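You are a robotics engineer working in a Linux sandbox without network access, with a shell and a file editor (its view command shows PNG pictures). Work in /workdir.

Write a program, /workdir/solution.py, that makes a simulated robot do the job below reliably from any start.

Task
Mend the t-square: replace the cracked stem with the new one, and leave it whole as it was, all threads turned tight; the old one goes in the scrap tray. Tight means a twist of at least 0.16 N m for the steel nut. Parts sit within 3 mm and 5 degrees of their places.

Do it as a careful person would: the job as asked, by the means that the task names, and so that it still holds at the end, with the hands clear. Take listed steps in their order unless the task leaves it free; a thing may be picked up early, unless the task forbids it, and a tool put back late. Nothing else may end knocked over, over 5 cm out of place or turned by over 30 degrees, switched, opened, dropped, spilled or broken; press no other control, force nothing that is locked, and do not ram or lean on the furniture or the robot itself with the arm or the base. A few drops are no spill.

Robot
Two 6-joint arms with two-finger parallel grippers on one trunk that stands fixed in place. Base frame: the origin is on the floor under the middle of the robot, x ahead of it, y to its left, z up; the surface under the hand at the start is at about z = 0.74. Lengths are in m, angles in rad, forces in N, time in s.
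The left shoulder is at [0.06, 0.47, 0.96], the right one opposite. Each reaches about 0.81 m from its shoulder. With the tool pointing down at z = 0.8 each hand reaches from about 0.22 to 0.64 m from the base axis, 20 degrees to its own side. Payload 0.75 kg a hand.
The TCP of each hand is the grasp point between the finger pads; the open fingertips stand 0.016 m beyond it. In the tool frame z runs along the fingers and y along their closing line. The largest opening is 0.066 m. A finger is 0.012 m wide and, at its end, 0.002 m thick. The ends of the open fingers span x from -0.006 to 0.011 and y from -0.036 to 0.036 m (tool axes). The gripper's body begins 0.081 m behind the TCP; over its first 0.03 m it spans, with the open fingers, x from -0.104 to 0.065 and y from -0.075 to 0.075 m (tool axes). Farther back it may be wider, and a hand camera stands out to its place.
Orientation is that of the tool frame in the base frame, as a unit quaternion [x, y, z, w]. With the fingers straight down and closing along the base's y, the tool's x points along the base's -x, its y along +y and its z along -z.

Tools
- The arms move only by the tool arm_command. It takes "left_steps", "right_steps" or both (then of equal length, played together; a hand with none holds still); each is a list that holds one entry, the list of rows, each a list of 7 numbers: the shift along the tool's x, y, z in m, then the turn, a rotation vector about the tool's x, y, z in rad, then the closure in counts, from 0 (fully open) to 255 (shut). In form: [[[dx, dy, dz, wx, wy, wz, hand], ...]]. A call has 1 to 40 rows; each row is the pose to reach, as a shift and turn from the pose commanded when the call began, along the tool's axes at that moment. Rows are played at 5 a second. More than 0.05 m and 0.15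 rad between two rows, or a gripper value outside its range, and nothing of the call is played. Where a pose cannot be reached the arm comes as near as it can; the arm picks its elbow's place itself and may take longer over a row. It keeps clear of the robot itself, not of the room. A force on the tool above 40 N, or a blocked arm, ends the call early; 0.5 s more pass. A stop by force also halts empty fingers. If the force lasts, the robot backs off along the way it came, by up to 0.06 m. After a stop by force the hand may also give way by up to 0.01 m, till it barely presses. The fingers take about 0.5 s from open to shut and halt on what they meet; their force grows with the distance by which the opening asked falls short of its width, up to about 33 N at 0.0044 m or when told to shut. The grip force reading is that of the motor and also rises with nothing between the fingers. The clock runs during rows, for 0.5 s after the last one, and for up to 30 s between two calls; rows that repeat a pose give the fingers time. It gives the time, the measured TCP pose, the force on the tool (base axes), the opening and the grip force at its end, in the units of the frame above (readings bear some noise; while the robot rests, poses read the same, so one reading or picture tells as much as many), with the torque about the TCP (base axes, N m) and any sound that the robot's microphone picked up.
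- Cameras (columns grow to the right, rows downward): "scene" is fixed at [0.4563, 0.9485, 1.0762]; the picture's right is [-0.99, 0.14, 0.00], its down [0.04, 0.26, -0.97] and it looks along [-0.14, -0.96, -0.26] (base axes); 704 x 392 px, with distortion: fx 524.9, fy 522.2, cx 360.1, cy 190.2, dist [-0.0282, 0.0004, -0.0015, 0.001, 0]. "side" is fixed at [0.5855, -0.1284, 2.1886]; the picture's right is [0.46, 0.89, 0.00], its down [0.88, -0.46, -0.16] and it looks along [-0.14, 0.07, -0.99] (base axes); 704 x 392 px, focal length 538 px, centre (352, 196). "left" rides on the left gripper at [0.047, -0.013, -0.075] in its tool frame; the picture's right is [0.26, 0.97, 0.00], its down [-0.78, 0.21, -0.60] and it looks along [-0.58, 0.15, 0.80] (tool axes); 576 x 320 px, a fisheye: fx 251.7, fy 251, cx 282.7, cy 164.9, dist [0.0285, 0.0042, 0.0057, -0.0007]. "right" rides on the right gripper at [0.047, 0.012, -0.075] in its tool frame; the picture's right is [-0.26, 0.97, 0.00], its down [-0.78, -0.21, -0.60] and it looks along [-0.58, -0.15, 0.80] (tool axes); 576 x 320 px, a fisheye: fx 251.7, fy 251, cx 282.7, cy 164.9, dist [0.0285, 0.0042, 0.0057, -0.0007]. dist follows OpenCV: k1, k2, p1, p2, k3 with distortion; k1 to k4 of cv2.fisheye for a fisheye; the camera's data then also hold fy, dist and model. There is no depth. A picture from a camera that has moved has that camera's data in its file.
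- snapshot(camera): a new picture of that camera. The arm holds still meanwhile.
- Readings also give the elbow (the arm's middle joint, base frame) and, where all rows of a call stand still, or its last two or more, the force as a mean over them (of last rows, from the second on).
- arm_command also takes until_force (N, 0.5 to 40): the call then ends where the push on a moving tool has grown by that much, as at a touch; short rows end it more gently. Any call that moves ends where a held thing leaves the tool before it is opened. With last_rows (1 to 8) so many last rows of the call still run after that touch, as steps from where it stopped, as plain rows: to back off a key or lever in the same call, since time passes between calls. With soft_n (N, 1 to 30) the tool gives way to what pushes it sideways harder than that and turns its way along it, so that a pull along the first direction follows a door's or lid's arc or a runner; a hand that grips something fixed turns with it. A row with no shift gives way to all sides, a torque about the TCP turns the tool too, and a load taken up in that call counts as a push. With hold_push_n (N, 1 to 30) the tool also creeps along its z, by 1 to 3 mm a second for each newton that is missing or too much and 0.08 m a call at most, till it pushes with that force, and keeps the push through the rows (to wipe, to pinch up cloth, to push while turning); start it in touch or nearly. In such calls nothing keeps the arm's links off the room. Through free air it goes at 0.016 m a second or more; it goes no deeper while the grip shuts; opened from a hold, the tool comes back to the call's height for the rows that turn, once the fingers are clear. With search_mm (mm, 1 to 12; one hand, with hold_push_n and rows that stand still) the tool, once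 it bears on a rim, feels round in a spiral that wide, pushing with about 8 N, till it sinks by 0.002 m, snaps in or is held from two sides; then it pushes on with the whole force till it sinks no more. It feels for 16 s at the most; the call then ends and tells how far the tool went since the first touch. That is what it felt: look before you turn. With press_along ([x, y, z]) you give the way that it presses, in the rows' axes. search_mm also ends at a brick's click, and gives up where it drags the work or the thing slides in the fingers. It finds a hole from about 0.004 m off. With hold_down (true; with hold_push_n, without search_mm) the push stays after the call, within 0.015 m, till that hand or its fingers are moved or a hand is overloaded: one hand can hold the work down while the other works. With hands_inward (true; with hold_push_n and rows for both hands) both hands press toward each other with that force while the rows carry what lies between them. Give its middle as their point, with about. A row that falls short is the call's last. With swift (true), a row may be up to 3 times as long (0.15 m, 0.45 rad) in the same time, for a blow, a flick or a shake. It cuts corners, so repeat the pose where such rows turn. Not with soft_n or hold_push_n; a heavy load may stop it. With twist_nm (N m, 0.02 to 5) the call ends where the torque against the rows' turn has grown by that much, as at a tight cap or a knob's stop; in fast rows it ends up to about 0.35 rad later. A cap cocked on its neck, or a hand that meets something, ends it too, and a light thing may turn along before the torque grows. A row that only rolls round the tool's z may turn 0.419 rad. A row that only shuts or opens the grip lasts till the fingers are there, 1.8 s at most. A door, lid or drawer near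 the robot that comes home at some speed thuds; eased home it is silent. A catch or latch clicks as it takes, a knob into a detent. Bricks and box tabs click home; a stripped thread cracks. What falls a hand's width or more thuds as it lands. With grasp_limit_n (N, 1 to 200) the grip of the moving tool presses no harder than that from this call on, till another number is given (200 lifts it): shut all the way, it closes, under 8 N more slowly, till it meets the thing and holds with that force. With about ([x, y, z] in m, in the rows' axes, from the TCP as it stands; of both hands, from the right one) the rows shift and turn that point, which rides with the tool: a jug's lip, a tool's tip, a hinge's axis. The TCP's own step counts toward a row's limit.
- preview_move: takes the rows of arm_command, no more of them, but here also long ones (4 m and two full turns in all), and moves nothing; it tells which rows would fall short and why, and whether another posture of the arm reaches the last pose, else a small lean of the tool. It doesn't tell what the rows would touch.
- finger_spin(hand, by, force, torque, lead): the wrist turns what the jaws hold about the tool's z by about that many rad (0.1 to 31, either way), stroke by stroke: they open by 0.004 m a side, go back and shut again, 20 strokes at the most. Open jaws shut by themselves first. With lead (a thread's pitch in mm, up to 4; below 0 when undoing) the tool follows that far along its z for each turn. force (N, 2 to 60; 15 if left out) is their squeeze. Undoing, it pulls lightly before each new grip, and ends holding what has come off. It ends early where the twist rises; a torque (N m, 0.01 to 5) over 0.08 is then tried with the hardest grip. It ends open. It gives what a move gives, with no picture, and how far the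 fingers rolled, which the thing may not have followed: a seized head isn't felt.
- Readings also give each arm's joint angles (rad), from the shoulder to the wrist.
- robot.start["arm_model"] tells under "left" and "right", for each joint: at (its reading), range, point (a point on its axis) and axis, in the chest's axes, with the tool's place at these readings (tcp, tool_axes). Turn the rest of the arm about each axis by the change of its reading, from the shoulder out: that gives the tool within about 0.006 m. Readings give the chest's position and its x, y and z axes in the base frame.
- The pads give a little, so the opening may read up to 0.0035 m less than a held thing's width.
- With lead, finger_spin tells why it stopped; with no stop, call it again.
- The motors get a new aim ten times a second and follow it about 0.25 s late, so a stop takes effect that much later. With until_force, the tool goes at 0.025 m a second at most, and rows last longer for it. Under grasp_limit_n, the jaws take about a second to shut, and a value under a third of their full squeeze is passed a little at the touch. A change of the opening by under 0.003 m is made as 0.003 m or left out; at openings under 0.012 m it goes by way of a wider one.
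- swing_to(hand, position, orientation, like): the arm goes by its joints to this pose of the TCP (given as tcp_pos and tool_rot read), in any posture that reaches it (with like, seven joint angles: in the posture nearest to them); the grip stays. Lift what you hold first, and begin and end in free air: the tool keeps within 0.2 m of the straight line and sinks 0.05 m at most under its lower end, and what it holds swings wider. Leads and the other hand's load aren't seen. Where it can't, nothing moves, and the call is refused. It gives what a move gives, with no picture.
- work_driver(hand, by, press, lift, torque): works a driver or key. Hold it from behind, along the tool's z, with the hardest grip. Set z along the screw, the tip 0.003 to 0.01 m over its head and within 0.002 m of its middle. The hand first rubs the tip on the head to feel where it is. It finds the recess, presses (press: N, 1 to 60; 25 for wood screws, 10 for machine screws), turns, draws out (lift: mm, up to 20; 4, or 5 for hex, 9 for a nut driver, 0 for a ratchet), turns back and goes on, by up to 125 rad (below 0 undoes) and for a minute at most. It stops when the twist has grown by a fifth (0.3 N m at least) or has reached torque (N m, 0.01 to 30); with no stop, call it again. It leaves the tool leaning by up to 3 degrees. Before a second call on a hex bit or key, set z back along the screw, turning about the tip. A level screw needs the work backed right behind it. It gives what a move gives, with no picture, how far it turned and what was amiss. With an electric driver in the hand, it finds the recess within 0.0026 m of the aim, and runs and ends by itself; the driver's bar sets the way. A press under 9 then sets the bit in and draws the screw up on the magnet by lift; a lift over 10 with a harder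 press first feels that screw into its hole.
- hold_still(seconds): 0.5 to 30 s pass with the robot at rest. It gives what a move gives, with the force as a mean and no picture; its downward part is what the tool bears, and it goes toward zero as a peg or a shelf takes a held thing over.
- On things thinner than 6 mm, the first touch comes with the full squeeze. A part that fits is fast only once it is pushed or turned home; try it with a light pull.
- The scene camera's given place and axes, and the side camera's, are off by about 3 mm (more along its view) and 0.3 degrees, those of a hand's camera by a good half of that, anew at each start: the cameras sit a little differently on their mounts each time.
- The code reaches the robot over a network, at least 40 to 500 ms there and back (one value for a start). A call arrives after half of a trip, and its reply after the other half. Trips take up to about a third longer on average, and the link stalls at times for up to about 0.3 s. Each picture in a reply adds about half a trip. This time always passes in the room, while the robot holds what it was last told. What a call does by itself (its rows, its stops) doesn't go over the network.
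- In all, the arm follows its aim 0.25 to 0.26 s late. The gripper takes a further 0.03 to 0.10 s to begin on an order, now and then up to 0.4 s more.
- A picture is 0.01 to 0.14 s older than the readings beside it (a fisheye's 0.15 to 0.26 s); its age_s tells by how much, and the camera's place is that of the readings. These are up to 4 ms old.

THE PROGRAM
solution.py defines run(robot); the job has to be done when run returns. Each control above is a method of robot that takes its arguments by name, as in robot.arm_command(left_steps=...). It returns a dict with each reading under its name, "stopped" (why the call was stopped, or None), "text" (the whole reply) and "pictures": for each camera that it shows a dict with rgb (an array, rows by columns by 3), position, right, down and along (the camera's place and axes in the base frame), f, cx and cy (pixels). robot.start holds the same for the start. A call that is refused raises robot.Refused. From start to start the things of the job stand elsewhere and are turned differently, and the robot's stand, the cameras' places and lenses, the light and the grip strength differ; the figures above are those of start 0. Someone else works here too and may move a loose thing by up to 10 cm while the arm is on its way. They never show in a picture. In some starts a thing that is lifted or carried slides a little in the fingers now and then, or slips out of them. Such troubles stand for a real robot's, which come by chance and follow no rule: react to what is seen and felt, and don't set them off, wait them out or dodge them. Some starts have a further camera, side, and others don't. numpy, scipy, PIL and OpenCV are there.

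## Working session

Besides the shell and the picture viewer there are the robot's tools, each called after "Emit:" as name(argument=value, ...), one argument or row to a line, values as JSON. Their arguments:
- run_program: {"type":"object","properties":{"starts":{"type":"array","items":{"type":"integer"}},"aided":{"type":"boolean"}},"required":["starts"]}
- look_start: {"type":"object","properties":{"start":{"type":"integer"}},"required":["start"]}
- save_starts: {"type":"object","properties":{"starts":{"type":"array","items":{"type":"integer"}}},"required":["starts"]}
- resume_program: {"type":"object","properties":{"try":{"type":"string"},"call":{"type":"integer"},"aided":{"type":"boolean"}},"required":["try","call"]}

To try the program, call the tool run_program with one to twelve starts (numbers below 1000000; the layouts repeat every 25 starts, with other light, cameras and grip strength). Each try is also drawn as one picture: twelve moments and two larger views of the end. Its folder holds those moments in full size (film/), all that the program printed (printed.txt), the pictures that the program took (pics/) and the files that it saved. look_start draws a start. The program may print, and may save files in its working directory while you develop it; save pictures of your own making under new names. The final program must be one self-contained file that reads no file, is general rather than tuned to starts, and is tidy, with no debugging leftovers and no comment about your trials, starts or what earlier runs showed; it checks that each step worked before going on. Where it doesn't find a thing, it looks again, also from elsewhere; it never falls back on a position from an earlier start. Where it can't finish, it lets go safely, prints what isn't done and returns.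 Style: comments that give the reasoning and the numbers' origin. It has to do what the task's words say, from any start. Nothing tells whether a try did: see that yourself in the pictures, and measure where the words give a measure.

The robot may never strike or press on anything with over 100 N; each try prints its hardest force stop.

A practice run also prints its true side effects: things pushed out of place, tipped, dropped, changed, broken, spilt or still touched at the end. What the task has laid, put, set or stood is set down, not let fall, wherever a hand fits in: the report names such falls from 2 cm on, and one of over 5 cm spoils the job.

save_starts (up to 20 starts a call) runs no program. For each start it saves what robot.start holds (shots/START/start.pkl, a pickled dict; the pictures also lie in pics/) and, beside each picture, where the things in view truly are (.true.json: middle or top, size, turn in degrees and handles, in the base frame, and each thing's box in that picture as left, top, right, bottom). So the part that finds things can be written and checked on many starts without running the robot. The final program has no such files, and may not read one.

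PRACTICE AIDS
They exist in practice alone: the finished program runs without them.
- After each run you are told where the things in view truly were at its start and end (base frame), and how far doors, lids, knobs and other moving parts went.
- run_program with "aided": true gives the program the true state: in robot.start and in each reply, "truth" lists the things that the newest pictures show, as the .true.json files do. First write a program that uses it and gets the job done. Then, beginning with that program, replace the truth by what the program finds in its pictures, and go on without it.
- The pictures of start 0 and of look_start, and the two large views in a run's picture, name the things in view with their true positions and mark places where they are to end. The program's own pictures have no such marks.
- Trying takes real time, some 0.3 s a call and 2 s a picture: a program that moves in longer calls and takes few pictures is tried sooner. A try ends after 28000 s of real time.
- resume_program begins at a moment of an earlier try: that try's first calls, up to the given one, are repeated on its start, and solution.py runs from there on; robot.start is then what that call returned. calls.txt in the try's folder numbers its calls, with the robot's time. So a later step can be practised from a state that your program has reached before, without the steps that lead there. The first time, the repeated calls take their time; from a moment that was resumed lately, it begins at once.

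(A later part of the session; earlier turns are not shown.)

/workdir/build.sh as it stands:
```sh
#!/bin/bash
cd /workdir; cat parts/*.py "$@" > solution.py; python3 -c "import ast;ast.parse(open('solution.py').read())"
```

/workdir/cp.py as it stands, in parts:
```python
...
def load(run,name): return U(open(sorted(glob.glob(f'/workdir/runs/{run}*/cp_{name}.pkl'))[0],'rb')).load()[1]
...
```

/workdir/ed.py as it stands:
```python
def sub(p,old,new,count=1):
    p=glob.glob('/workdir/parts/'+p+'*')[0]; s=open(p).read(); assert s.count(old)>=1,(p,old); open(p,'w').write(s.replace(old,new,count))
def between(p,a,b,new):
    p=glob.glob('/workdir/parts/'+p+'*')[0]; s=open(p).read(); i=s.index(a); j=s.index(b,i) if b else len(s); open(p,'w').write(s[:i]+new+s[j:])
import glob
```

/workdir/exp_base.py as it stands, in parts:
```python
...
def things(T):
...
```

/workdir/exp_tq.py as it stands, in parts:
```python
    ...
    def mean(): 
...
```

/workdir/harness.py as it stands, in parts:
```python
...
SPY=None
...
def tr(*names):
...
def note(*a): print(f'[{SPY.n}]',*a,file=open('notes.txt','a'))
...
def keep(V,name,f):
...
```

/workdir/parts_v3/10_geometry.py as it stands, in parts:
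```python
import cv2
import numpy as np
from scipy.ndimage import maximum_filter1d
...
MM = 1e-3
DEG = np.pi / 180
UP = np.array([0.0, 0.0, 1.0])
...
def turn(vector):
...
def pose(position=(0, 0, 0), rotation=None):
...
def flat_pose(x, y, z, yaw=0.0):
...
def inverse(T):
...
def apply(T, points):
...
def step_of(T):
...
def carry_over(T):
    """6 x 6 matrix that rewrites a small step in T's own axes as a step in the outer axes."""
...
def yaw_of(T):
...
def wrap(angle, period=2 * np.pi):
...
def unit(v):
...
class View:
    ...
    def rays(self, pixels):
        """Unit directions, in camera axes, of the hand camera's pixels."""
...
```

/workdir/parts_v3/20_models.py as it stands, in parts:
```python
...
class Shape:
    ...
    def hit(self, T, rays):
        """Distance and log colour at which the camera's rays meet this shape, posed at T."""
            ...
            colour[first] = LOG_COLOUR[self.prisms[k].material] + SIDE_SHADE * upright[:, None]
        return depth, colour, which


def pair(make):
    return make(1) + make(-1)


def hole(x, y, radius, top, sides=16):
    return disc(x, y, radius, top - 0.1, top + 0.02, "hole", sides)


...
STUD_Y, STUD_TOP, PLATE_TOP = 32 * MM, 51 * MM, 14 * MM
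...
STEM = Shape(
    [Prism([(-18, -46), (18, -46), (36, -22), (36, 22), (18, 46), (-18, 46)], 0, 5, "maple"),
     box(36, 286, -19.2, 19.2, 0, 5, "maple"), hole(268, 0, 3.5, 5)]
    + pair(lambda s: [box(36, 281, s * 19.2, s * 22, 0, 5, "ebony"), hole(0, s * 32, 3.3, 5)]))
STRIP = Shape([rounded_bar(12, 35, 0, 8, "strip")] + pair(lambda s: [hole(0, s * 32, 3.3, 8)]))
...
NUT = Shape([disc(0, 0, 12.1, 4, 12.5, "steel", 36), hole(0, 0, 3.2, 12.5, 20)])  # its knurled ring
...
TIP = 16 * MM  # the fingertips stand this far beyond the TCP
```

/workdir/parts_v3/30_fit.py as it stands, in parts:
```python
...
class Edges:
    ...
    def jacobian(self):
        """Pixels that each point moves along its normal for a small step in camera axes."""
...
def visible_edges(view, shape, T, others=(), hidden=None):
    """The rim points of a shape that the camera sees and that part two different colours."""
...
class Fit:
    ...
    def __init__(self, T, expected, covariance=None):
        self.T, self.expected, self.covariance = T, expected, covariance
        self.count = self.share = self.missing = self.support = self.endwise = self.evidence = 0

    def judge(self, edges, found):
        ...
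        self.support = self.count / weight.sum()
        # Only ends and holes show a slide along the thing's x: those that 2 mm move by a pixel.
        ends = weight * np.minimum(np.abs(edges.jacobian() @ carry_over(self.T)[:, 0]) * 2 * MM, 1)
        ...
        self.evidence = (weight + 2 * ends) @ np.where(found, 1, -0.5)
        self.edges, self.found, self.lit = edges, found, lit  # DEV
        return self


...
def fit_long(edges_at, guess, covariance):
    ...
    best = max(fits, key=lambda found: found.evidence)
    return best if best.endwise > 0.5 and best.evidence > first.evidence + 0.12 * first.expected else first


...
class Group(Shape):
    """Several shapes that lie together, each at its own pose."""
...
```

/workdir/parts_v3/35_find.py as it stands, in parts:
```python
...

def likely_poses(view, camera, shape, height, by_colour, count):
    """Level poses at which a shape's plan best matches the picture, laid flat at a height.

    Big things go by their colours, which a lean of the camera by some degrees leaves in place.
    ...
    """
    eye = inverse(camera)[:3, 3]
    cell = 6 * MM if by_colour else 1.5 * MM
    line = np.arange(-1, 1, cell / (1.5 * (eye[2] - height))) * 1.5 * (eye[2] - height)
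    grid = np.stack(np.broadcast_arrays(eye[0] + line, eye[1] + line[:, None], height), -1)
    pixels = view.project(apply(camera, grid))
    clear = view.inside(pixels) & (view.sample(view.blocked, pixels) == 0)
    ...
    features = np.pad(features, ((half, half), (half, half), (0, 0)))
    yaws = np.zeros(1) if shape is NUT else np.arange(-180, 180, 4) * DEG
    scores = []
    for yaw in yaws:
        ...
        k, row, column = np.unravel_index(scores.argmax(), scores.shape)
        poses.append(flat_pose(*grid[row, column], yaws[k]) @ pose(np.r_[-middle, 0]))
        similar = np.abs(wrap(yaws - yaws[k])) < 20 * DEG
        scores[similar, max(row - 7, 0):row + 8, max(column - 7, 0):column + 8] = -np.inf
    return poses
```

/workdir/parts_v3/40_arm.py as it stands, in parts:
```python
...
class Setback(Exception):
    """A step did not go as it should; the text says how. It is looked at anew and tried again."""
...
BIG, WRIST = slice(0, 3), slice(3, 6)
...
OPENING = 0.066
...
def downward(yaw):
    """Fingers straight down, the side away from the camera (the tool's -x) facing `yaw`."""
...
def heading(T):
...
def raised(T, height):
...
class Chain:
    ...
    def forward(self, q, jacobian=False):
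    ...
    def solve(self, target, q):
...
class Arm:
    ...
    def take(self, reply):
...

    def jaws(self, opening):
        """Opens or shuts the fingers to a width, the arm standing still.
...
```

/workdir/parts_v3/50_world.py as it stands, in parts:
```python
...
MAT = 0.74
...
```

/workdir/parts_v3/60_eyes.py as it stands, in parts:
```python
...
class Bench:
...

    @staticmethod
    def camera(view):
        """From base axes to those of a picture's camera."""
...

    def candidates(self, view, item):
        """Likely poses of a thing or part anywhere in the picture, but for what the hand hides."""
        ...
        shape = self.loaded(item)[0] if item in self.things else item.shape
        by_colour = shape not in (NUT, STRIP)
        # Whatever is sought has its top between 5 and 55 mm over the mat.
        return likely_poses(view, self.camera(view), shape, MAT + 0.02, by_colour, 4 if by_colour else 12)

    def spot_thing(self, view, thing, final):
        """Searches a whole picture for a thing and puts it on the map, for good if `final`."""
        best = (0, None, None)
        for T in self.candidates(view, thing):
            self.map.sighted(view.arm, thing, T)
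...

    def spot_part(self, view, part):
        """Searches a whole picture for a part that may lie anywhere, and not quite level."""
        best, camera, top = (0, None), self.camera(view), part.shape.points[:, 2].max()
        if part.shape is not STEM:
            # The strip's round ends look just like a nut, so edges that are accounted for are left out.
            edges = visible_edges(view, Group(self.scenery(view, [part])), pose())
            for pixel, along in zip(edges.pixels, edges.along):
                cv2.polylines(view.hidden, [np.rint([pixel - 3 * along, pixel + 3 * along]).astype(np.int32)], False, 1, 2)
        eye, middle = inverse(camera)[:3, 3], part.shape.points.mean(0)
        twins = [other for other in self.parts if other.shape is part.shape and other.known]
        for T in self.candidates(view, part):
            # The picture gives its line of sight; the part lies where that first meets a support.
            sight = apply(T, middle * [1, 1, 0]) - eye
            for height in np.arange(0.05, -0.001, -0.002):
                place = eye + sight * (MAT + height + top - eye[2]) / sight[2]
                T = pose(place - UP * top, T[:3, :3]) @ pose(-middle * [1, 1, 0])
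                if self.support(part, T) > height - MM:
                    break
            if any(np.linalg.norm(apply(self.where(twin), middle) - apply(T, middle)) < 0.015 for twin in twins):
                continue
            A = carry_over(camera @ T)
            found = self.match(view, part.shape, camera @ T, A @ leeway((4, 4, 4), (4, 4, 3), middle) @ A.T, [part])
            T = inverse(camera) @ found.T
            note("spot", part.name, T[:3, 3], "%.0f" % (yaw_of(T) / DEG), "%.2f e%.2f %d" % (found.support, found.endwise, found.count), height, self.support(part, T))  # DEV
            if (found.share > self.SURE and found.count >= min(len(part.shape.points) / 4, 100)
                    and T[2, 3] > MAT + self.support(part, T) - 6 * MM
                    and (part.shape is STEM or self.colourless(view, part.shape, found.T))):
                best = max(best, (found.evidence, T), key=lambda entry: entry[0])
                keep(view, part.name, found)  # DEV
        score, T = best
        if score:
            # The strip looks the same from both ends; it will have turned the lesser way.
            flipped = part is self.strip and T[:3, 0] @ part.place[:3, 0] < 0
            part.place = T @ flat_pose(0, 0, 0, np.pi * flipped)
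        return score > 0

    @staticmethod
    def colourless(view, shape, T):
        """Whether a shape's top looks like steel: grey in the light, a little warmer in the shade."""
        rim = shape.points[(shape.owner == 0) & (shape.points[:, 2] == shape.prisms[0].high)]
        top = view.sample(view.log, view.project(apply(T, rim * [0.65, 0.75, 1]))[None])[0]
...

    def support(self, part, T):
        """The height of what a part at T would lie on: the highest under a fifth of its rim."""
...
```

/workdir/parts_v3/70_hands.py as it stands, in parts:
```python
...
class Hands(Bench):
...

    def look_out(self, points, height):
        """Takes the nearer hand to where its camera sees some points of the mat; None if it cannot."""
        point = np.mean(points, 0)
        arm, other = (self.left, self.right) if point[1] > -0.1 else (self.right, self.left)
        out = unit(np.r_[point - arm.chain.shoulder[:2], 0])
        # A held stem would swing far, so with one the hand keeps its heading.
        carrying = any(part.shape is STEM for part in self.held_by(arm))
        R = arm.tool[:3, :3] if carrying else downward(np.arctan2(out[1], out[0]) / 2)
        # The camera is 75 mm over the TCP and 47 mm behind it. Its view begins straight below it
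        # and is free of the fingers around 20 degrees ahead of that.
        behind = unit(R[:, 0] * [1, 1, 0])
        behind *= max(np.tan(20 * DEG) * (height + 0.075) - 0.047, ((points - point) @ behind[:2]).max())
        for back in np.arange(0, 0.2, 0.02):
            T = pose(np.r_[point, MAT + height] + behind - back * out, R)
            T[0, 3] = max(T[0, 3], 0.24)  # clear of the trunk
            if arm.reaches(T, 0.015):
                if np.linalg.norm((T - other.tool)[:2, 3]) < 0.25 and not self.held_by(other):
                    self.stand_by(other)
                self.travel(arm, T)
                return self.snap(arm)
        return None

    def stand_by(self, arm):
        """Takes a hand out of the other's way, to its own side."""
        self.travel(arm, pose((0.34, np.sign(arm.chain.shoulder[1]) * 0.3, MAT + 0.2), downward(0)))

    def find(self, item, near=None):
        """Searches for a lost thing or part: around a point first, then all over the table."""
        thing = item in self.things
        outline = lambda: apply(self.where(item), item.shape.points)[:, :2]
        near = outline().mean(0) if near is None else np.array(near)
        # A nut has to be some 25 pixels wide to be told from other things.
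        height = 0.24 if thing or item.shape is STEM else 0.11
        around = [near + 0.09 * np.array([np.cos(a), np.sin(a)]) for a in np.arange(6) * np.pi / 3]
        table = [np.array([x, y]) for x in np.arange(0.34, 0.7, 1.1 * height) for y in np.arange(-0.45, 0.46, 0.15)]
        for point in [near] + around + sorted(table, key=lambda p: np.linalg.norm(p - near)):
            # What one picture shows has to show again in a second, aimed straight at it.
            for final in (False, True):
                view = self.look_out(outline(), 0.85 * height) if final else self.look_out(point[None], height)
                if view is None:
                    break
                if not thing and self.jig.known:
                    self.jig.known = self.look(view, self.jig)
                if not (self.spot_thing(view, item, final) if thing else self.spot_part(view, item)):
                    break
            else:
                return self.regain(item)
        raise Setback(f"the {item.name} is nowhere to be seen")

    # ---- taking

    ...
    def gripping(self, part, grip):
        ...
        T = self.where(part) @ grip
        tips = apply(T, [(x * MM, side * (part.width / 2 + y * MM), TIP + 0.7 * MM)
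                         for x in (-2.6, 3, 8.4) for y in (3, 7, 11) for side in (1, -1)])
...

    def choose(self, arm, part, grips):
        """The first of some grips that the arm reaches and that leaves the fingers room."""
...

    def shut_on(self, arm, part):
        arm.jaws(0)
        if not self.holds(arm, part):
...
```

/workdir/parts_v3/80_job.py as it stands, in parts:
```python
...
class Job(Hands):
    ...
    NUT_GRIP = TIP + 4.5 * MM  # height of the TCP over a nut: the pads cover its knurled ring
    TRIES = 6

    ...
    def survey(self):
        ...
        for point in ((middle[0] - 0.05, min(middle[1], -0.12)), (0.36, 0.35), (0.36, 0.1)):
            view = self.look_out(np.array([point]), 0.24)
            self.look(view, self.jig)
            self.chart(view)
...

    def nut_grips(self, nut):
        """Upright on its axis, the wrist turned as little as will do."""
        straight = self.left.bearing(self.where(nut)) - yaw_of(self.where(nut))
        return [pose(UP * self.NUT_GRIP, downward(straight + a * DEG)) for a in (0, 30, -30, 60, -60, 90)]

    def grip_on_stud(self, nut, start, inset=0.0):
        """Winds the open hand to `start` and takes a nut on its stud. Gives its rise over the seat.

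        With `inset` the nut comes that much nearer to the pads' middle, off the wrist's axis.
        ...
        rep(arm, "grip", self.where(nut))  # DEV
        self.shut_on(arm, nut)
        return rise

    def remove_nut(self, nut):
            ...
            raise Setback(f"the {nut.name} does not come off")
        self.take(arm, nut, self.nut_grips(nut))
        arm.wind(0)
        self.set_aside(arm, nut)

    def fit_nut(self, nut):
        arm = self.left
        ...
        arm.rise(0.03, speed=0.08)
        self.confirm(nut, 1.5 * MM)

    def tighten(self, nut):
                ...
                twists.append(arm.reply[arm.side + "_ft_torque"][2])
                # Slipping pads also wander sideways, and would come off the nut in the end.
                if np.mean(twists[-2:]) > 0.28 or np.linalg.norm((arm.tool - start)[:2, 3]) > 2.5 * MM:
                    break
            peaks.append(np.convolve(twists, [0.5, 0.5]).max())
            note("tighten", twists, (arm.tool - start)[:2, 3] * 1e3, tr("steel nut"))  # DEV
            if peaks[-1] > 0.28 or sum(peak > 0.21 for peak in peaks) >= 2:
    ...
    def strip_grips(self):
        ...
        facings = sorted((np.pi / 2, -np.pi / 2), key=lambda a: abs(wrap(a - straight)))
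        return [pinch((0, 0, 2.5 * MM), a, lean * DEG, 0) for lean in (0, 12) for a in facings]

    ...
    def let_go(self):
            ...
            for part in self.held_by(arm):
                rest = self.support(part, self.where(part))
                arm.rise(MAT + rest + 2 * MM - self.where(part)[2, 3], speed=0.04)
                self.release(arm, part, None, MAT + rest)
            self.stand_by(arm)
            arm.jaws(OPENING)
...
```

View /workdir/v/a.png

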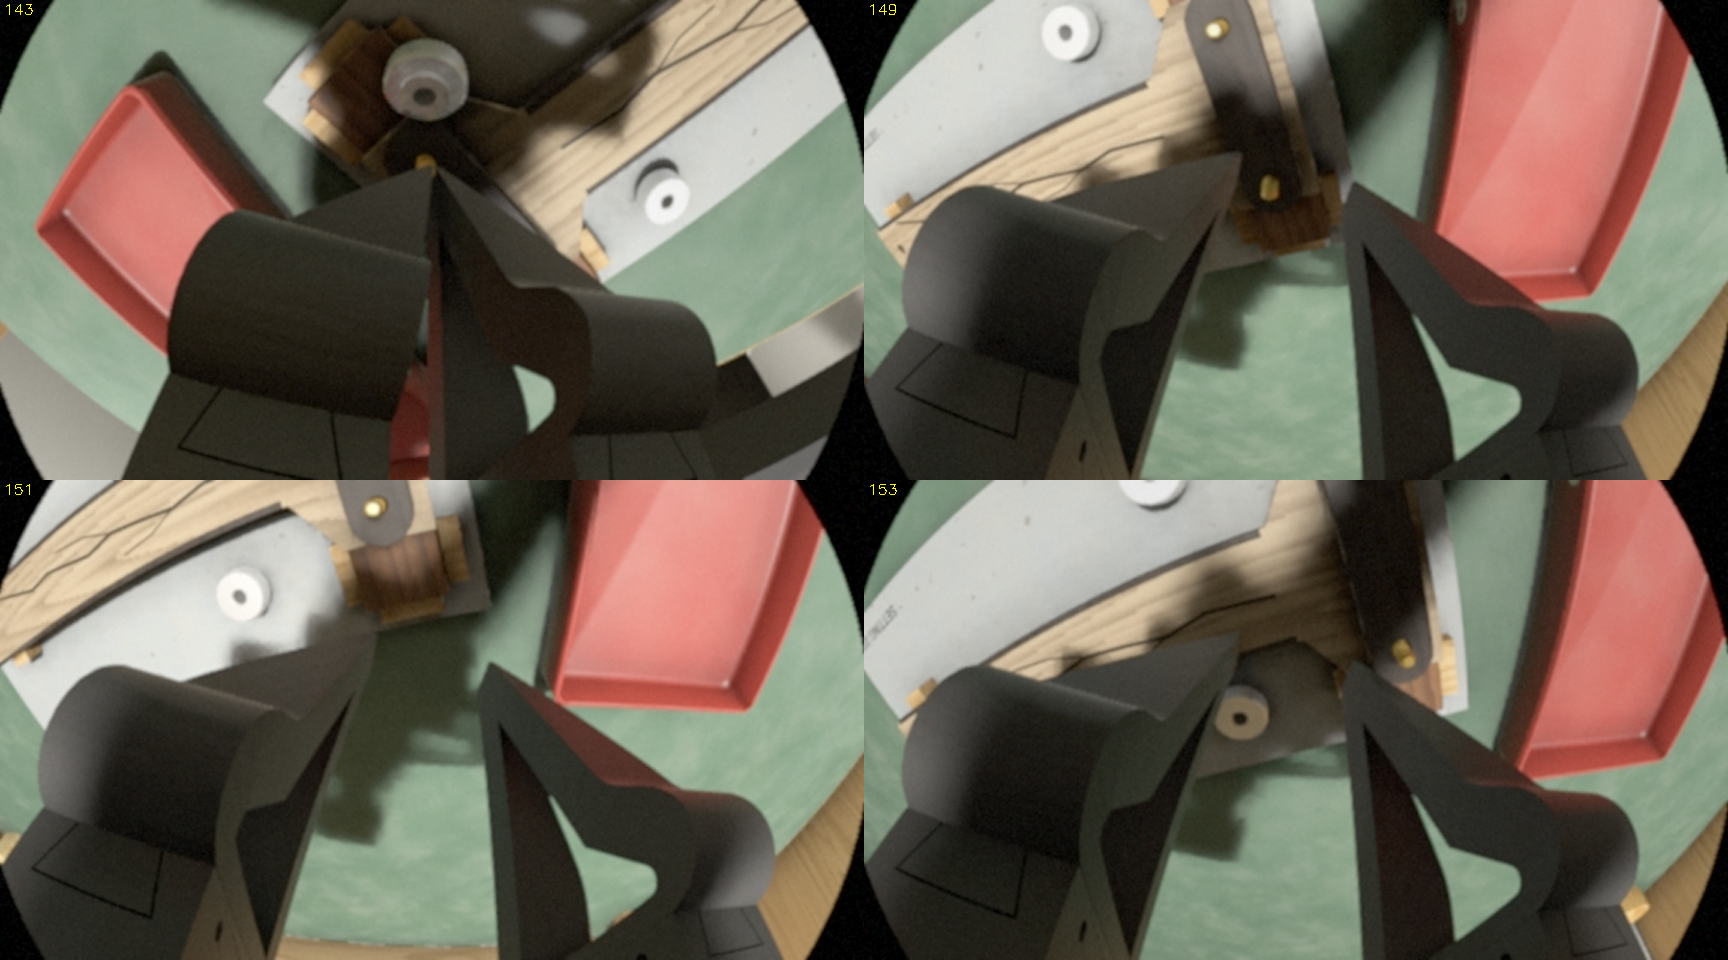

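```bash
cd /workdir && cat > p1.py <<'E'
from ed import *
# ---- fit: ends in both directions, stricter lengthwise retry
sub('30','''        self.count = self.share = self.missing = self.support = self.endwise = self.evidence = 0
''','''        self.count = self.share = self.missing = self.support = self.endwise = self.weakest = self.evidence = 0
''')
between('30','''        # Only ends and holes show a slide along''','''        self.edges, self.found''','''        # Only ends and holes show a slide along a long thing: those that 2 mm move by a pixel.
        motion = np.abs(edges.jacobian() @ carry_over(self.T)[:, :2]) * 2 * MM
        ends = weight[:, None] * np.minimum(motion, 1)
        borne_out = (ends[found].sum(0) + 1) / (ends.sum(0) + 1.5)  # the place in its own x, and in y
        self.endwise, self.weakest = borne_out[0], borne_out.min()
        self.evidence = (weight + 2 * ends[:, 0]) @ np.where(found, 1, -0.5)
''')
sub('30','''    return best if best.endwise > 0.5 and best.evidence > first.evidence + 0.12 * first.expected else first
''','''    # Eight more tries have more chances to fit by luck, so the best has to be clearly better.
    better = best.evidence > first.evidence + 15 + 0.1 * first.expected
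    return best if better and best.endwise > 0.5 and best.support > 0.6 else first
''')
# ---- jaws press down a little
between('40','''    def jaws(self, opening):''',None,'''    def jaws(self, opening, press=0.0):
        """Opens or shuts the fingers to a width, the arm standing still.

        The big joints are first commanded to where they are, or the hand would press on what it
        takes, spring back from what it lets go, and creep while the wrist turns. Afterwards the
        command sinks by `press`; the soft joints make about 1 N of each mm.
        """
        easy = np.r_[(self.q + self.sag)[BIG], self.command[WRIST]]
        last = easy - np.linalg.solve(self.chain.forward(easy, True)[1], np.r_[UP * press, 0, 0, 0])
        origin = inverse(self.chain.forward(self.command))
        closure = float(np.clip(255 * (1 - opening / OPENING), 0, 255))
        self.play_rows([[*map(float, step_of(origin @ self.chain.forward(q))), hand]
                        for q, hand in ((easy, self.closure), (easy, closure), (last, closure))])
        self.command = last
''')
sub('70','''    def shut_on(self, arm, part):
        arm.jaws(0)''','''    def shut_on(self, arm, part, press=0.0):
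        arm.jaws(0, press)''')
sub('80','''        self.shut_on(arm, nut)
        return rise''','''        # The head lies loose between low blocks, and a hand that crept upward would lift it out.
        self.shut_on(arm, nut, press=3 * MM)
        return rise''')
sub('80','''                # Slipping pads also wander sideways, and would come off the nut in the end.
                if np.mean(twists[-2:]) > 0.28 or np.linalg.norm((arm.tool - start)[:2, 3]) > 2.5 * MM:
                    break''','''                # Slipping pads also wander, and would come off the nut in the end.
                way = (arm.tool - start)[:3, 3]
                if np.mean(twists[-2:]) > 0.28 or np.linalg.norm(way[:2]) > 2.5 * MM or way[2] > 1.5 * MM:
                    break''')
sub('80','''(arm.tool - start)[:2, 3] * 1e3, tr(''','''way * 1e3, tr(''')
sub('80','''        self.confirm(nut, 1.5 * MM)''','''        self.confirm(nut, 4 * MM)  # its height shows less well from here than it did between the fingers''')
sub('80','''    TRIES = 6''','''    TRIES = 8''')
E
python3 p1.py && python3 t_long.py 022_start66 | grep -- '->' | cut -c1-150; python3 replay.py 2>&1 | tail -1; ls runs/*/matches.pkl
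```

```text
022_start66 6 setting j measure<spot_thi 0.49 0.25 150 -> 0.62 0.57 184 [-30.16  -0.82  -0.88] [ 0.03 -0.27  0.25]
022_start66 12 spare ste measure<spot_thi 0.41 0.09 206 -> 0.79 0.70 402 [-42.08   2.8  -11.82] [ 2.92 -2.79 -0.31]
022_start66 14 spare ste measure<spot_thi 0.52 0.43 259 -> 0.81 0.70 409 [-21.29   3.69 -16.73] [ 2.21 -3.97 -0.57]
022_start66 14 spare ste measure<spot_thi 0.51 0.07 259 -> 0.81 0.70 410 [30.49 -0.25  4.12] [1.42 1.86 0.33]
022_start66 188 spare ste measure<look 0.72 0.36 328 -> 0.80 0.56 371 [-12.06   0.31  -2.26] [ 0.15 -0.6  -0.07]
022_start66 188 new stem see<see_lying 0.74 0.43 260 -> 0.81 0.63 291 [-16.96   0.26  -2.62] [ 0.01 -0.73 -0.08]
022_start66 190 spare ste measure<look 0.53 0.13 46 -> 0.76 0.72 64 [-21.58   0.03  -0.37] [-0.05 -0.1  -0.  ]
022_start66 190 new stem see<see_lying 0.65 0.25 197 -> 0.80 0.58 226 [-19.35   0.15  -0.75] [ 0.03 -0.19 -0.04]
022_start66 190 new stem see<see_lying 0.68 0.26 203 -> 0.80 0.58 225 [-18.47   0.23  -1.16] [ 0.38 -0.29 -0.06]
022_start66 200 new stem see<see_held 0.57 0.23 171 -> 0.68 0.53 191 [-19.37   0.15  -0.65] [ 0.89 -0.08 -0.02]
022_start66 200 new stem see<see_held 0.56 0.26 169 -> 0.70 0.54 189 [-17.97   0.29  -4.21] [ 3.04 -0.99 -0.03]
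022_start66 200 new stem see<see_held 0.55 0.25 169 -> 0.71 0.55 192 [-17.95   0.3   -4.37] [ 3.53 -1.04 -0.03]
022_start66 202 new stem see<hand_over 0.76 0.32 213 -> 0.84 0.54 229 [-17.18   0.01   0.46] [1.93 0.47 0.04]
022_start66 204 new stem see<hand_over 0.70 0.18 210 -> 0.81 0.52 230 [-15.49  -0.04   0.16] [0.31 0.15 0.02]
022_start66 204 new stem see<hand_over 0.71 0.22 213 -> 0.83 0.59 234 [-12.91   0.07  -0.2 ] [2.65 0.14 0.01]
022_start66 222 new stem see<see_held 0.74 0.13 212 -> 0.89 0.58 241 [-14.38   0.     0.11] [0.67 0.1  0.01]
022_start66 224 new stem see<see_held 0.76 0.12 212 -> 0.95 0.79 253 [-14.18   0.01   0.08] [0.88 0.1  0.  ]
022_start66 226 new stem see<see_held 0.75 0.11 210 -> 0.95 0.77 253 [-14.34  -0.03   0.19] [0.64 0.11 0.01]
022_start66 228 new stem see<see_held 0.79 0.22 217 -> 0.94 0.75 252 [-14.82  -0.04   0.2 ] [0.64 0.11 0.01]
022_start66 231 new stem see<see_held 0.76 0.15 211 -> 0.91 0.69 244 [-14.87   0.01   0.2 ] [0.63 0.13 0.  ]
022_start66 233 new stem see<see_held 0.78 0.16 208 -> 0.93 0.78 244 [-14.91  -0.     0.14] [0.19 0.09 0.01]
022_start66 235 new stem see<see_held 0.76 0.11 196 -> 0.91 0.60 235 [-16.23   0.02  -0.02] [ 0.2   0.   -0.01]
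022_start66 237 new stem see<see_held 0.78 0.14 200 -> 0.91 0.61 234 [-15.06  -0.03   0.22] [-0.26  0.07  0.01]
022_start66 241 new stem see<see_held 0.74 0.08 189 -> 0.87 0.64 226 [-15.32   0.02   0.23] [-0.11  0.09 -0.01]
022_start66 243 new stem see<see_held 0.77 0.17 196 -> 0.92 0.75 232 [-15.4   -0.07   0.29] [-0.17  0.11  0.02]
022_start66 245 new stem see<see_held 0.76 0.16 190 -> 0.91 0.71 230 [-15.4   -0.08   0.44] [0.09 0.19 0.03]
022_start66 247 new stem see<see_held 0.77 0.17 192 -> 0.89 0.63 224 [-15.46  -0.01   0.22] [0.05 0.08 0.  ]
022_start66 251 new stem see<see_held 0.73 0.13 182 -> 0.90 0.70 219 [-15.17   0.02   0.1 ] [ 0.33  0.03 -0.01]
022_start66 253 new stem see<see_held 0.76 0.18 181 -> 0.89 0.74 220 [-15.13  -0.02   0.24] [0.09 0.09 0.01]
022_start66 255 new stem see<see_held 0.74 0.13 173 -> 0.90 0.72 218 [-15.74  -0.15   0.51] [0.16 0.24 0.07]
022_start66 257 new stem see<see_held 0.74 0.14 176 -> 0.87 0.66 213 [-15.87  -0.08   0.32] [0.22 0.15 0.03]
022_start66 261 new stem see<see_held 0.75 0.12 177 -> 0.87 0.51 208 [-17.48  -0.05   0.27] [-0.08  0.11  0.02]
022_start66 263 new stem see<see_held 0.74 0.15 171 -> 0.86 0.65 206 [-16.33  -0.09   0.32] [0.27 0.16 0.04]
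022_start66 265 new stem see<see_held 0.72 0.15 162 -> 0.87 0.67 201 [-16.21   0.     0.01] [ 0.5   0.04 -0.  ]
022_start66 271 new stem see<see_held 0.72 0.10 162 -> 0.87 0.59 203 [-15.8   -0.02   0.07] [0.49 0.09 0.02]
022_start66 273 new stem see<see_held 0.72 0.10 160 -> 0.85 0.59 196 [-15.75  -0.03   0.26] [0.58 0.17 0.02]
022_start66 275 new stem see<see_held 0.73 0.15 155 -> 0.85 0.61 186 [-16.08  -0.04   0.32] [0.08 0.14 0.03]
022_start66 277 new stem see<see_held 0.70 0.07 149 -> 0.85 0.55 188 [-16.11  -0.04   0.52] [0.29 0.25 0.03]
022_start66 277 new stem see<see_held 0.69 0.16 157 -> 0.85 0.55 189 [-21.7    0.02  -0.02] [ 0.7   0.04 -0.  ]
022_start66 277 new stem see<see_held 0.68 0.15 156 -> 0.83 0.56 182 [-28.28   0.06  -0.13] [ 1.33  0.06 -0.02]
022_start66 306 new stem see<confirm 0.81 0.15 232 -> 0.95 0.80 264 [-13.5   -0.06   0.72] [-0.8   0.24  0.02]
022_start66 309 new stem see<see_lying 0.72 0.04 223 -> 0.92 0.70 263 [-14.47  -0.01   0.17] [-0.03  0.05  0.  ]
022_start66 311 new stem see<see_lying 0.75 0.09 234 -> 0.93 0.62 272 [-15.19  -0.     0.12] [-0.04  0.03 -0.  ]
022_start66 316 new stem see<see_held 0.78 0.14 222 -> 0.92 0.57 247 [-15.6   -0.03   0.08] [0.11 0.03 0.01]
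022_start66 318 new stem see<see_held 0.76 0.13 221 -> 0.91 0.61 250 [-14.35  -0.04   0.16] [-0.08  0.06  0.01]
runs/022_start51/matches.pkl
runs/022_start56/matches.pkl
runs/022_start66/matches.pkl
```

```bash
cd /workdir && cat > p2.py <<'E'
from ed import *
sub('10','''import cv2
''','''from functools import cached_property

import cv2
''')
sub('20','''        return depth, colour, which

''','''        return depth, colour, which

    @cached_property
    def sole(self):
        """Points all over the underside, too close together for a stud to fit between them."""
        lines = [np.arange(a.min() + 2 * MM, a.max() - MM, 4 * MM) for a in self.points.T[:2]]
        grid = np.stack(np.meshgrid(*lines, [0.0]), -1).reshape(-1, 3)
        return grid[np.isfinite(self.hit(pose(-100 * UP), unit(grid - 100 * UP))[0])]

''')
sub('35','''    """Level poses at which a shape's plan best matches the picture, laid flat at a height.
''','''    """Scores and level poses at which a shape's plan best matches the picture, laid flat at a height.
''')
sub('35','''    eye = inverse(camera)[:3, 3]
    cell = 6 * MM if by_colour else 1.5 * MM
    line = np.arange(-1, 1, cell / (1.5 * (eye[2] - height))) * 1.5 * (eye[2] - height)
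    grid = np.stack(np.broadcast_arrays(eye[0] + line, eye[1] + line[:, None], height), -1)
''','''    # The plane is sampled around what the middle of the picture's upper half shows.
    eye, sight = inverse(camera)[:3, 3], unit([0, -0.3, 1]) @ camera[:3, :3]
    distance = (height - eye[2]) / sight[2]
    cell = 6 * MM if by_colour else 1.5 * MM
    line, (x, y, _) = np.arange(-1.4 * distance, 1.4 * distance, cell), eye + distance * sight
    grid = np.stack(np.broadcast_arrays(x + line, y + line[:, None], height), -1)
''')
sub('35','''    yaws = np.zeros(1) if shape is NUT else np.arange(-180, 180, 4) * DEG
''','''    period = 1 if shape is NUT else 180 if shape is STRIP else 360
    yaws = np.arange(0, period, 4) * DEG
''')
sub('35','''        poses.append(flat_pose(*grid[row, column], yaws[k]) @ pose(np.r_[-middle, 0]))
        similar = np.abs(wrap(yaws - yaws[k])) < 20 * DEG
''','''        poses.append((scores.max(), flat_pose(*grid[row, column], yaws[k]) @ pose(np.r_[-middle, 0])))
        similar = np.abs(wrap(yaws - yaws[k], period * DEG)) < 20 * DEG
''')
between('60','''    def candidates(self, view, item):''','''    def spot_thing''','''    def candidates(self, view, shape, tops, count):
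        """Likely poses of a shape's top at some heights over the mat, the likeliest first."""
        pixels = np.stack(np.meshgrid(np.arange(view.width), np.arange(view.height)), -1).reshape(-1, 2)
        view.blocked = view.hidden.copy()
        for part in self.held_by(view.arm):
            depth = part.shape.hit(view.arm.mount @ part.place, view.rays(pixels))[0]
            view.blocked += np.isfinite(depth).reshape(view.hidden.shape)
        found = [entry for top in tops for entry in likely_poses(view, self.camera(view), shape, MAT + top, count)]
        return [T for _, T in sorted(found, key=lambda entry: -entry[0])]

''')
sub('35','''shape, height, by_colour, count):''','''shape, height, count):''')
sub('35','''    cell = 6 * MM if by_colour else 1.5 * MM
''','''    by_colour = shape not in (NUT, STRIP)
    cell = 6 * MM if by_colour else 1.5 * MM
''')
sub('60','''        for T in self.candidates(view, thing):''','''        for T in self.candidates(view, self.loaded(thing)[0], [0.02], 4):''')
between('60','''    def spot_part(self, view, part):''','''    @staticmethod
    def colourless''','''    def spot_part(self, view, part):
        """Searches a whole picture for a part that may lie anywhere, and not quite level."""
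        best, camera, shape = (0, None), self.camera(view), part.shape
        if shape is not STEM:
            # The strip's round ends look just like a nut, so edges that are accounted for are left out.
            edges = visible_edges(view, Group(self.scenery(view, [part])), pose())
            for pixel, along in zip(edges.pixels, edges.along):
                cv2.polylines(view.hidden, [np.rint([pixel - 3 * along, pixel + 3 * along]).astype(np.int32)], False, 1, 2)
        top, middle = shape.points[:, 2].max(), shape.points.mean(0)
        twins = [apply(self.where(other), middle) for other in self.parts if other.shape is shape and other.known]
        tries = 8 if shape is STEM else 16
        # It may lie on anything from the mat to the studs' tops.
        for T in self.candidates(view, shape, top + np.linspace(2 * MM, STUD_TOP, 5), tries):
            T = raised(T, -top)
            gaps = self.gaps(part, T)
            if (not tries or gaps.min() > 8 * MM or gaps.max() < -8 * MM
                    or any(np.linalg.norm(twin - apply(T, middle)) < 0.015 for twin in twins)):
                continue
            tries -= 1
            # The picture gives the line of sight much better than the distance along it.
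            A = carry_over(camera @ T)
            tilt = (2 if np.ptp(gaps) < 4 * MM else 8) * np.array([1, 0.4 if shape is STEM else 1])
            sight = np.r_[unit(apply(camera @ T, middle)), 0, 0, 0] * 5 * MM
            covariance = A @ leeway(4 if shape is STEM else 1.5, (*tilt, 3), middle) @ A.T + np.outer(sight, sight)
            found = self.match(view, shape, camera @ T, covariance, [part])
            T = inverse(camera) @ found.T
            gaps = self.gaps(part, T)
            note("spot", part.name, T[:3, 3] * 1e3, "yaw %.0f tilt %.0f" % (yaw_of(T) / DEG, np.arccos(T[2, 2]) / DEG), "%.2f %.2f w%.2f %d" % (found.support, found.share, found.weakest, found.count), "gap %.0f %.0f" % (gaps.min() * 1e3, np.percentile(gaps, 15) * 1e3), self.colourless(view, shape, found.T))  # DEV
            # It has to rest on something without being sunk in it, but for a stud through a hole.
            if (found.share > self.SURE and found.weakest > self.FOUND and found.count >= min(len(shape.points) / 4, 100)
                    and gaps.min() < 7 * MM and np.percentile(gaps, 15) > -7 * MM
                    and (shape is STEM or self.colourless(view, shape, found.T))):
                best = max(best, (found.evidence, T), key=lambda entry: entry[0])
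                keep(view, part.name, found)  # DEV
        score, T = best
        if score:
            # The strip looks the same from both ends; it will have turned the lesser way.
            T = T @ flat_pose(0, 0, 0, np.pi * (part is self.strip and T[:3, 0] @ part.place[:3, 0] < 0))
            level = flat_pose(*T[:3, 3], yaw_of(T))
            drop = np.percentile(self.gaps(part, level), 25)
            part.flat = T[2, 2] > np.cos(5 * DEG) and abs(drop) < 4 * MM
            part.place = raised(level, -drop) if part.flat else T
        return score > 0

''')
between('60','''    def support(self, part, T):''',None,'''    def gaps(self, part, T):
        """How far a part at T would be over what lies beneath it, all over its underside."""
        sole = apply(T, part.shape.sole)
        return sole[:, 2] - MAT - self.height_at(sole, [part])[0]
''')
sub('80','''                rest = self.support(part, self.where(part))
                arm.rise(MAT + rest + 2 * MM - self.where(part)[2, 3], speed=0.04)
                self.release(arm, part, None, MAT + rest)
''','''                arm.rise(2 * MM - self.gaps(part, self.where(part)).min(), speed=0.04)
                self.release(arm, part, None, self.where(part)[2, 3])
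''')
between('70','''    def look_out(self, points, height):''','''    def stand_by''','''    def look_out(self, points, height):
        """Takes the nearer hand to see some points from a height over them; None if it cannot."""
        point = np.mean(points, 0)
        arm, other = (self.left, self.right) if point[1] > -0.1 else (self.right, self.left)
        bearing = arm.bearing(pose(point))
        # A held stem would swing far, so with one the hand keeps its heading.
        carrying = any(part.shape is STEM for part in self.held_by(arm))
        R = arm.tool[:3, :3] if carrying else downward(bearing / 2)
        # The camera is 75 mm over the TCP and 47 mm behind it. Its view begins straight below it
        # and is free of the fingers from about 8 to 25 degrees ahead of that.
        behind = unit(R[:, 0] * [1, 1, 0])
        middle, near = np.tan(np.array([20, 8]) * DEG) * (height + 0.075) - 0.047
        upright = pose(UP * height + behind * max(middle, near + ((points - point) @ behind).max()), R)
        # What lies too far out is seen with the hand leaning back.
        for lean in np.arange(0, 41, 5) * DEG:
            T = pose(point, turn(-lean * turn(UP * bearing)[:, 1])) @ upright
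            T[0, 3] = max(T[0, 3], 0.24)  # clear of the trunk
            if arm.reaches(T, 0.015):
                if np.linalg.norm((T - other.tool)[:2, 3]) < 0.25 and not self.held_by(other):
                    self.stand_by(other)
                self.travel(arm, T)
                if not self.held_by(arm) and arm.closure:
                    arm.jaws(OPENING)
                return self.snap(arm)
        return None

''')
between('70','''        outline = lambda: apply(self.where(item)''','''    # ---- taking''','''        outline = lambda: apply(self.where(item), item.shape.points)
        near = outline().mean(0)[:2] if near is None else np.array(near)
        # A nut has to be some 25 pixels wide to be told from other things.
        height = 0.22 if thing or item.shape is STEM else 0.1
        around = [near + 0.08 * np.array([np.cos(a), np.sin(a)]) for a in np.arange(6) * np.pi / 3]
        table = [np.array([x, y]) for x in np.arange(0.34, 0.7, 1.2 * height) for y in np.arange(-0.45, 0.46, 0.15)]
        for point in [near] + around + sorted(table, key=lambda p: np.linalg.norm(p - near)):
            # What one picture shows has to show again in a second, aimed straight at it.
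            for final in (False, True):
                view = self.look_out(outline(), 0.85 * height) if final else self.look_out([[*point, MAT + 0.02]], height)
                if view is None:
                    break
                if not thing:
                    self.look(view, self.jig)
                if not (self.spot_thing(view, item, final) if thing else self.spot_part(view, item)):
                    break
            else:
                return self.regain(item)
        raise Setback(f"the {item.name} is nowhere to be seen")

''')
sub('80','''            view = self.look_out(np.array([point]), 0.24)
''','''            view = self.look_out([[*point, MAT]], 0.24)
''')
between('70','''        tips = apply(T, [(x * MM''','''    def choose''','''        # A finger's blade widens from its tip: by 0.43 outward, 0.2 toward the camera and 0.36 away.
        blades = apply(T, [(x * MM, side * (part.width / 2 + y * MM),
                            TIP + (0.7 - max(0, (y - 11) / 0.43, (x - 9) / 0.2, (-3 - x) / 0.36)) * MM)
                           for x in range(-15, 16, 3) for y in range(3, 28, 4) for side in (1, -1)])
        return raised(T, max(0, (MAT + self.height_at(blades, [part])[0] - blades[:, 2]).max() + 0.3 * MM))

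''')
between('80','''    def nut_grips(self, nut):''','''    def grip_on_stud''','''    def nut_grips(self, nut):
        """Upright on its axis, the wrist turned as little as will do; leaning, if it lies far out."""
        straight = self.left.bearing(self.where(nut)) - yaw_of(self.where(nut))
        facings = straight + np.array([0, 20, -20, 40, -40, 60, -60, 80, -80]) * DEG
        return ([pose(UP * self.NUT_GRIP, downward(facing)) for facing in facings]
                + [pinch(UP * 8 * MM, facing, lean * DEG, 3.5 * MM) for lean in (15, 30) for facing in facings])

''')
sub('80','''            self.take(arm, nut, self.nut_grips(nut))
            self.put_on(''','''            self.take(arm, nut, self.nut_grips(nut))
            if -nut.place[2, 2] < np.cos(8 * DEG):  # askew in the fingers, it could not be turned
                self.set_aside(arm, nut)
                self.take(arm, nut, self.nut_grips(nut))
            self.put_on(''')
sub('80','''for lean in (0, 12) for a in facings]''','''for lean in (0, 12, 24) for a in facings]''')
E
python3 p2.py && grep -n "support(" parts/*.py; cat > drops.py <<'E'


# ======== drop tests
RNG=None
COUNT={'first nut':3,'second nut':3,'clamp strip':6,'cracked stem':2,'new stem':0}
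_lift=Job.lift
def lift(self,arm,part):
    global RNG
    if RNG is None: RNG=np.random.default_rng(int(abs(SPY.start['left_tcp_pos'][0])*1e4)+int(abs(SPY.start['right_tcp_pos'][1])*1e7)+SEED)
    _lift(self,arm,part)
    if COUNT.get(part.name,0)<=0 or arm is not self.left: return
    COUNT[part.name]-=1
    big=part.shape is STEM
    for _ in range(200):
        r=RNG.choice([0.003,0.012,0.035]) if not big else RNG.choice([0.002,0.01])
        tilt=RNG.normal(0,1,3)*np.array([1,1,.7])*DEG*(RNG.choice([3,15]) if not big else 2)
        T=self.where(self.jig)@pose(np.r_[part.home[:2,3]+RNG.normal(0,r,2),0.066],turn(tilt))
        if part in self.nuts: T=T@flat_pose(0,0,0,yaw_of(self.where(part))-yaw_of(T))
        low=apply(T,part.shape.points)[:,2].min()
        T=raised(T,max(0,MAT+0.06-low))
        if arm.reaches(T@inverse(part.place),0.005) and T[0,3]>0.34 and (T@inverse(part.place))[2,2]<-np.cos(30*DEG): break
    arm.go(T@inverse(part.place))
    arm.jaws(part.width+0.02); arm.jaws(0)
    note('DROP',part.name,(inverse(self.where(self.jig))@T)[:3,3]*1e3,tilt/DEG)
    raise Setback('dropped on purpose')
Job.lift=lift
Job.TRIES=14
_regain=Job.regain
def regain(self,item):
    _regain(self,item)
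    if item in self.parts:
        T=inverse(self.where(self.jig))@self.where(item); top=item.shape.points[:,2].max()
        note('REGAIN',item.name,apply(T,(0.134*(item.shape is STEM),0,top/2))*1e3,'yaw %.0f tilt %.0f'%(yaw_of(T)/DEG,np.arccos(min(T[2,2],1))/DEG),'flat',item.flat,'studs',item.on_studs,'TRUE',rel(item))
Job.regain=regain
def rel(item):
    J=TRUTH.get('setting jig')
    if not J: return
    Tj=flat_pose(*J['centre'][:2],MAT,J['yaw']*DEG)@pose((-0.14,0,0))
    return [(apply(inverse(Tj),t['centre'])*1e3,round(t['yaw']-J['yaw']),t['tilt']) for t in SPY.seen if 'centre' in t and (t['name']==item.name or 'nut' in item.name and 'nut' in t['name'])]
TRUTH={}
_snap=Job.snap
def snap(self,arm):
    v=_snap(self,arm); TRUTH.update({t['name']:t for t in SPY.seen if 'centre' in t}); return v
Job.snap=snap
_steps=Job.steps
Job.steps=lambda self:_steps(self)[:4]
SEED=0
E
python3 - <<'E'
import json,glob
th=json.load(open(glob.glob('/workdir/shots/0/pics/*side*.true.json')[0]))['things']
for t in th: print({k:v for k,v in t.items() if k!='box'})
E
./build.sh harness.py drops.py
```

```text
{'name': 'setting jig', 'centre': [0.376, 0.007, 0.754], 'size': [0.35, 0.18, 0.028], 'yaw': -95.0, 'tilt': 0, 'foot_top_z': [0.74, 0.768]}
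{'name': 'walnut square head', 'centre': [0.389, 0.146, 0.772], 'size': [0.036, 0.15, 0.037], 'yaw': -95.0, 'tilt': 0, 'foot_top_z': [0.754, 0.791]}
{'name': 'new stem', 'centre': [0.463, -0.309, 0.762], 'size': [0.304, 0.092, 0.005], 'yaw': -171.0, 'tilt': 0, 'foot_top_z': [0.76, 0.765]}
{'name': 'clamp strip', 'centre': [0.389, 0.146, 0.777], 'size': [0.024, 0.094, 0.008], 'yaw': -95.0, 'tilt': 0, 'foot_top_z': [0.773, 0.781]}
{'name': 'steel nut', 'centre': [0.357, 0.149, 0.787], 'size': [0.023, 0.023, 0.013], 'yaw': -95.0, 'tilt': 0, 'foot_top_z': [0.781, 0.794]}
{'name': 'steel nut', 'centre': [0.42, 0.143, 0.787], 'size': [0.023, 0.023, 0.013], 'yaw': -95.0, 'tilt': 0, 'foot_top_z': [0.781, 0.794]}
{'name': 'cracked stem', 'centre': [0.376, 0.013, 0.771], 'size': [0.304, 0.092, 0.005], 'yaw': -95.0, 'tilt': 0, 'foot_top_z': [0.768, 0.773]}
{'name': 'scrap tray', 'top': [0.464, 0.329, 0.744], 'size': [0.36, 0.13], 'yaw': 10.0}
{'name': 'scrap tray', 'centre': [0.464, 0.329, 0.755], 'size': [0.37, 0.14, 0.03], 'yaw': 10.0, 'tilt': 0, 'foot_top_z': [0.74, 0.77]}
{'name': 'spare stem board', 'centre': [0.463, -0.309, 0.75], 'size': [0.32, 0.11, 0.02], 'yaw': -171.0, 'tilt': 0, 'foot_top_z': [0.74, 0.76]}
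```

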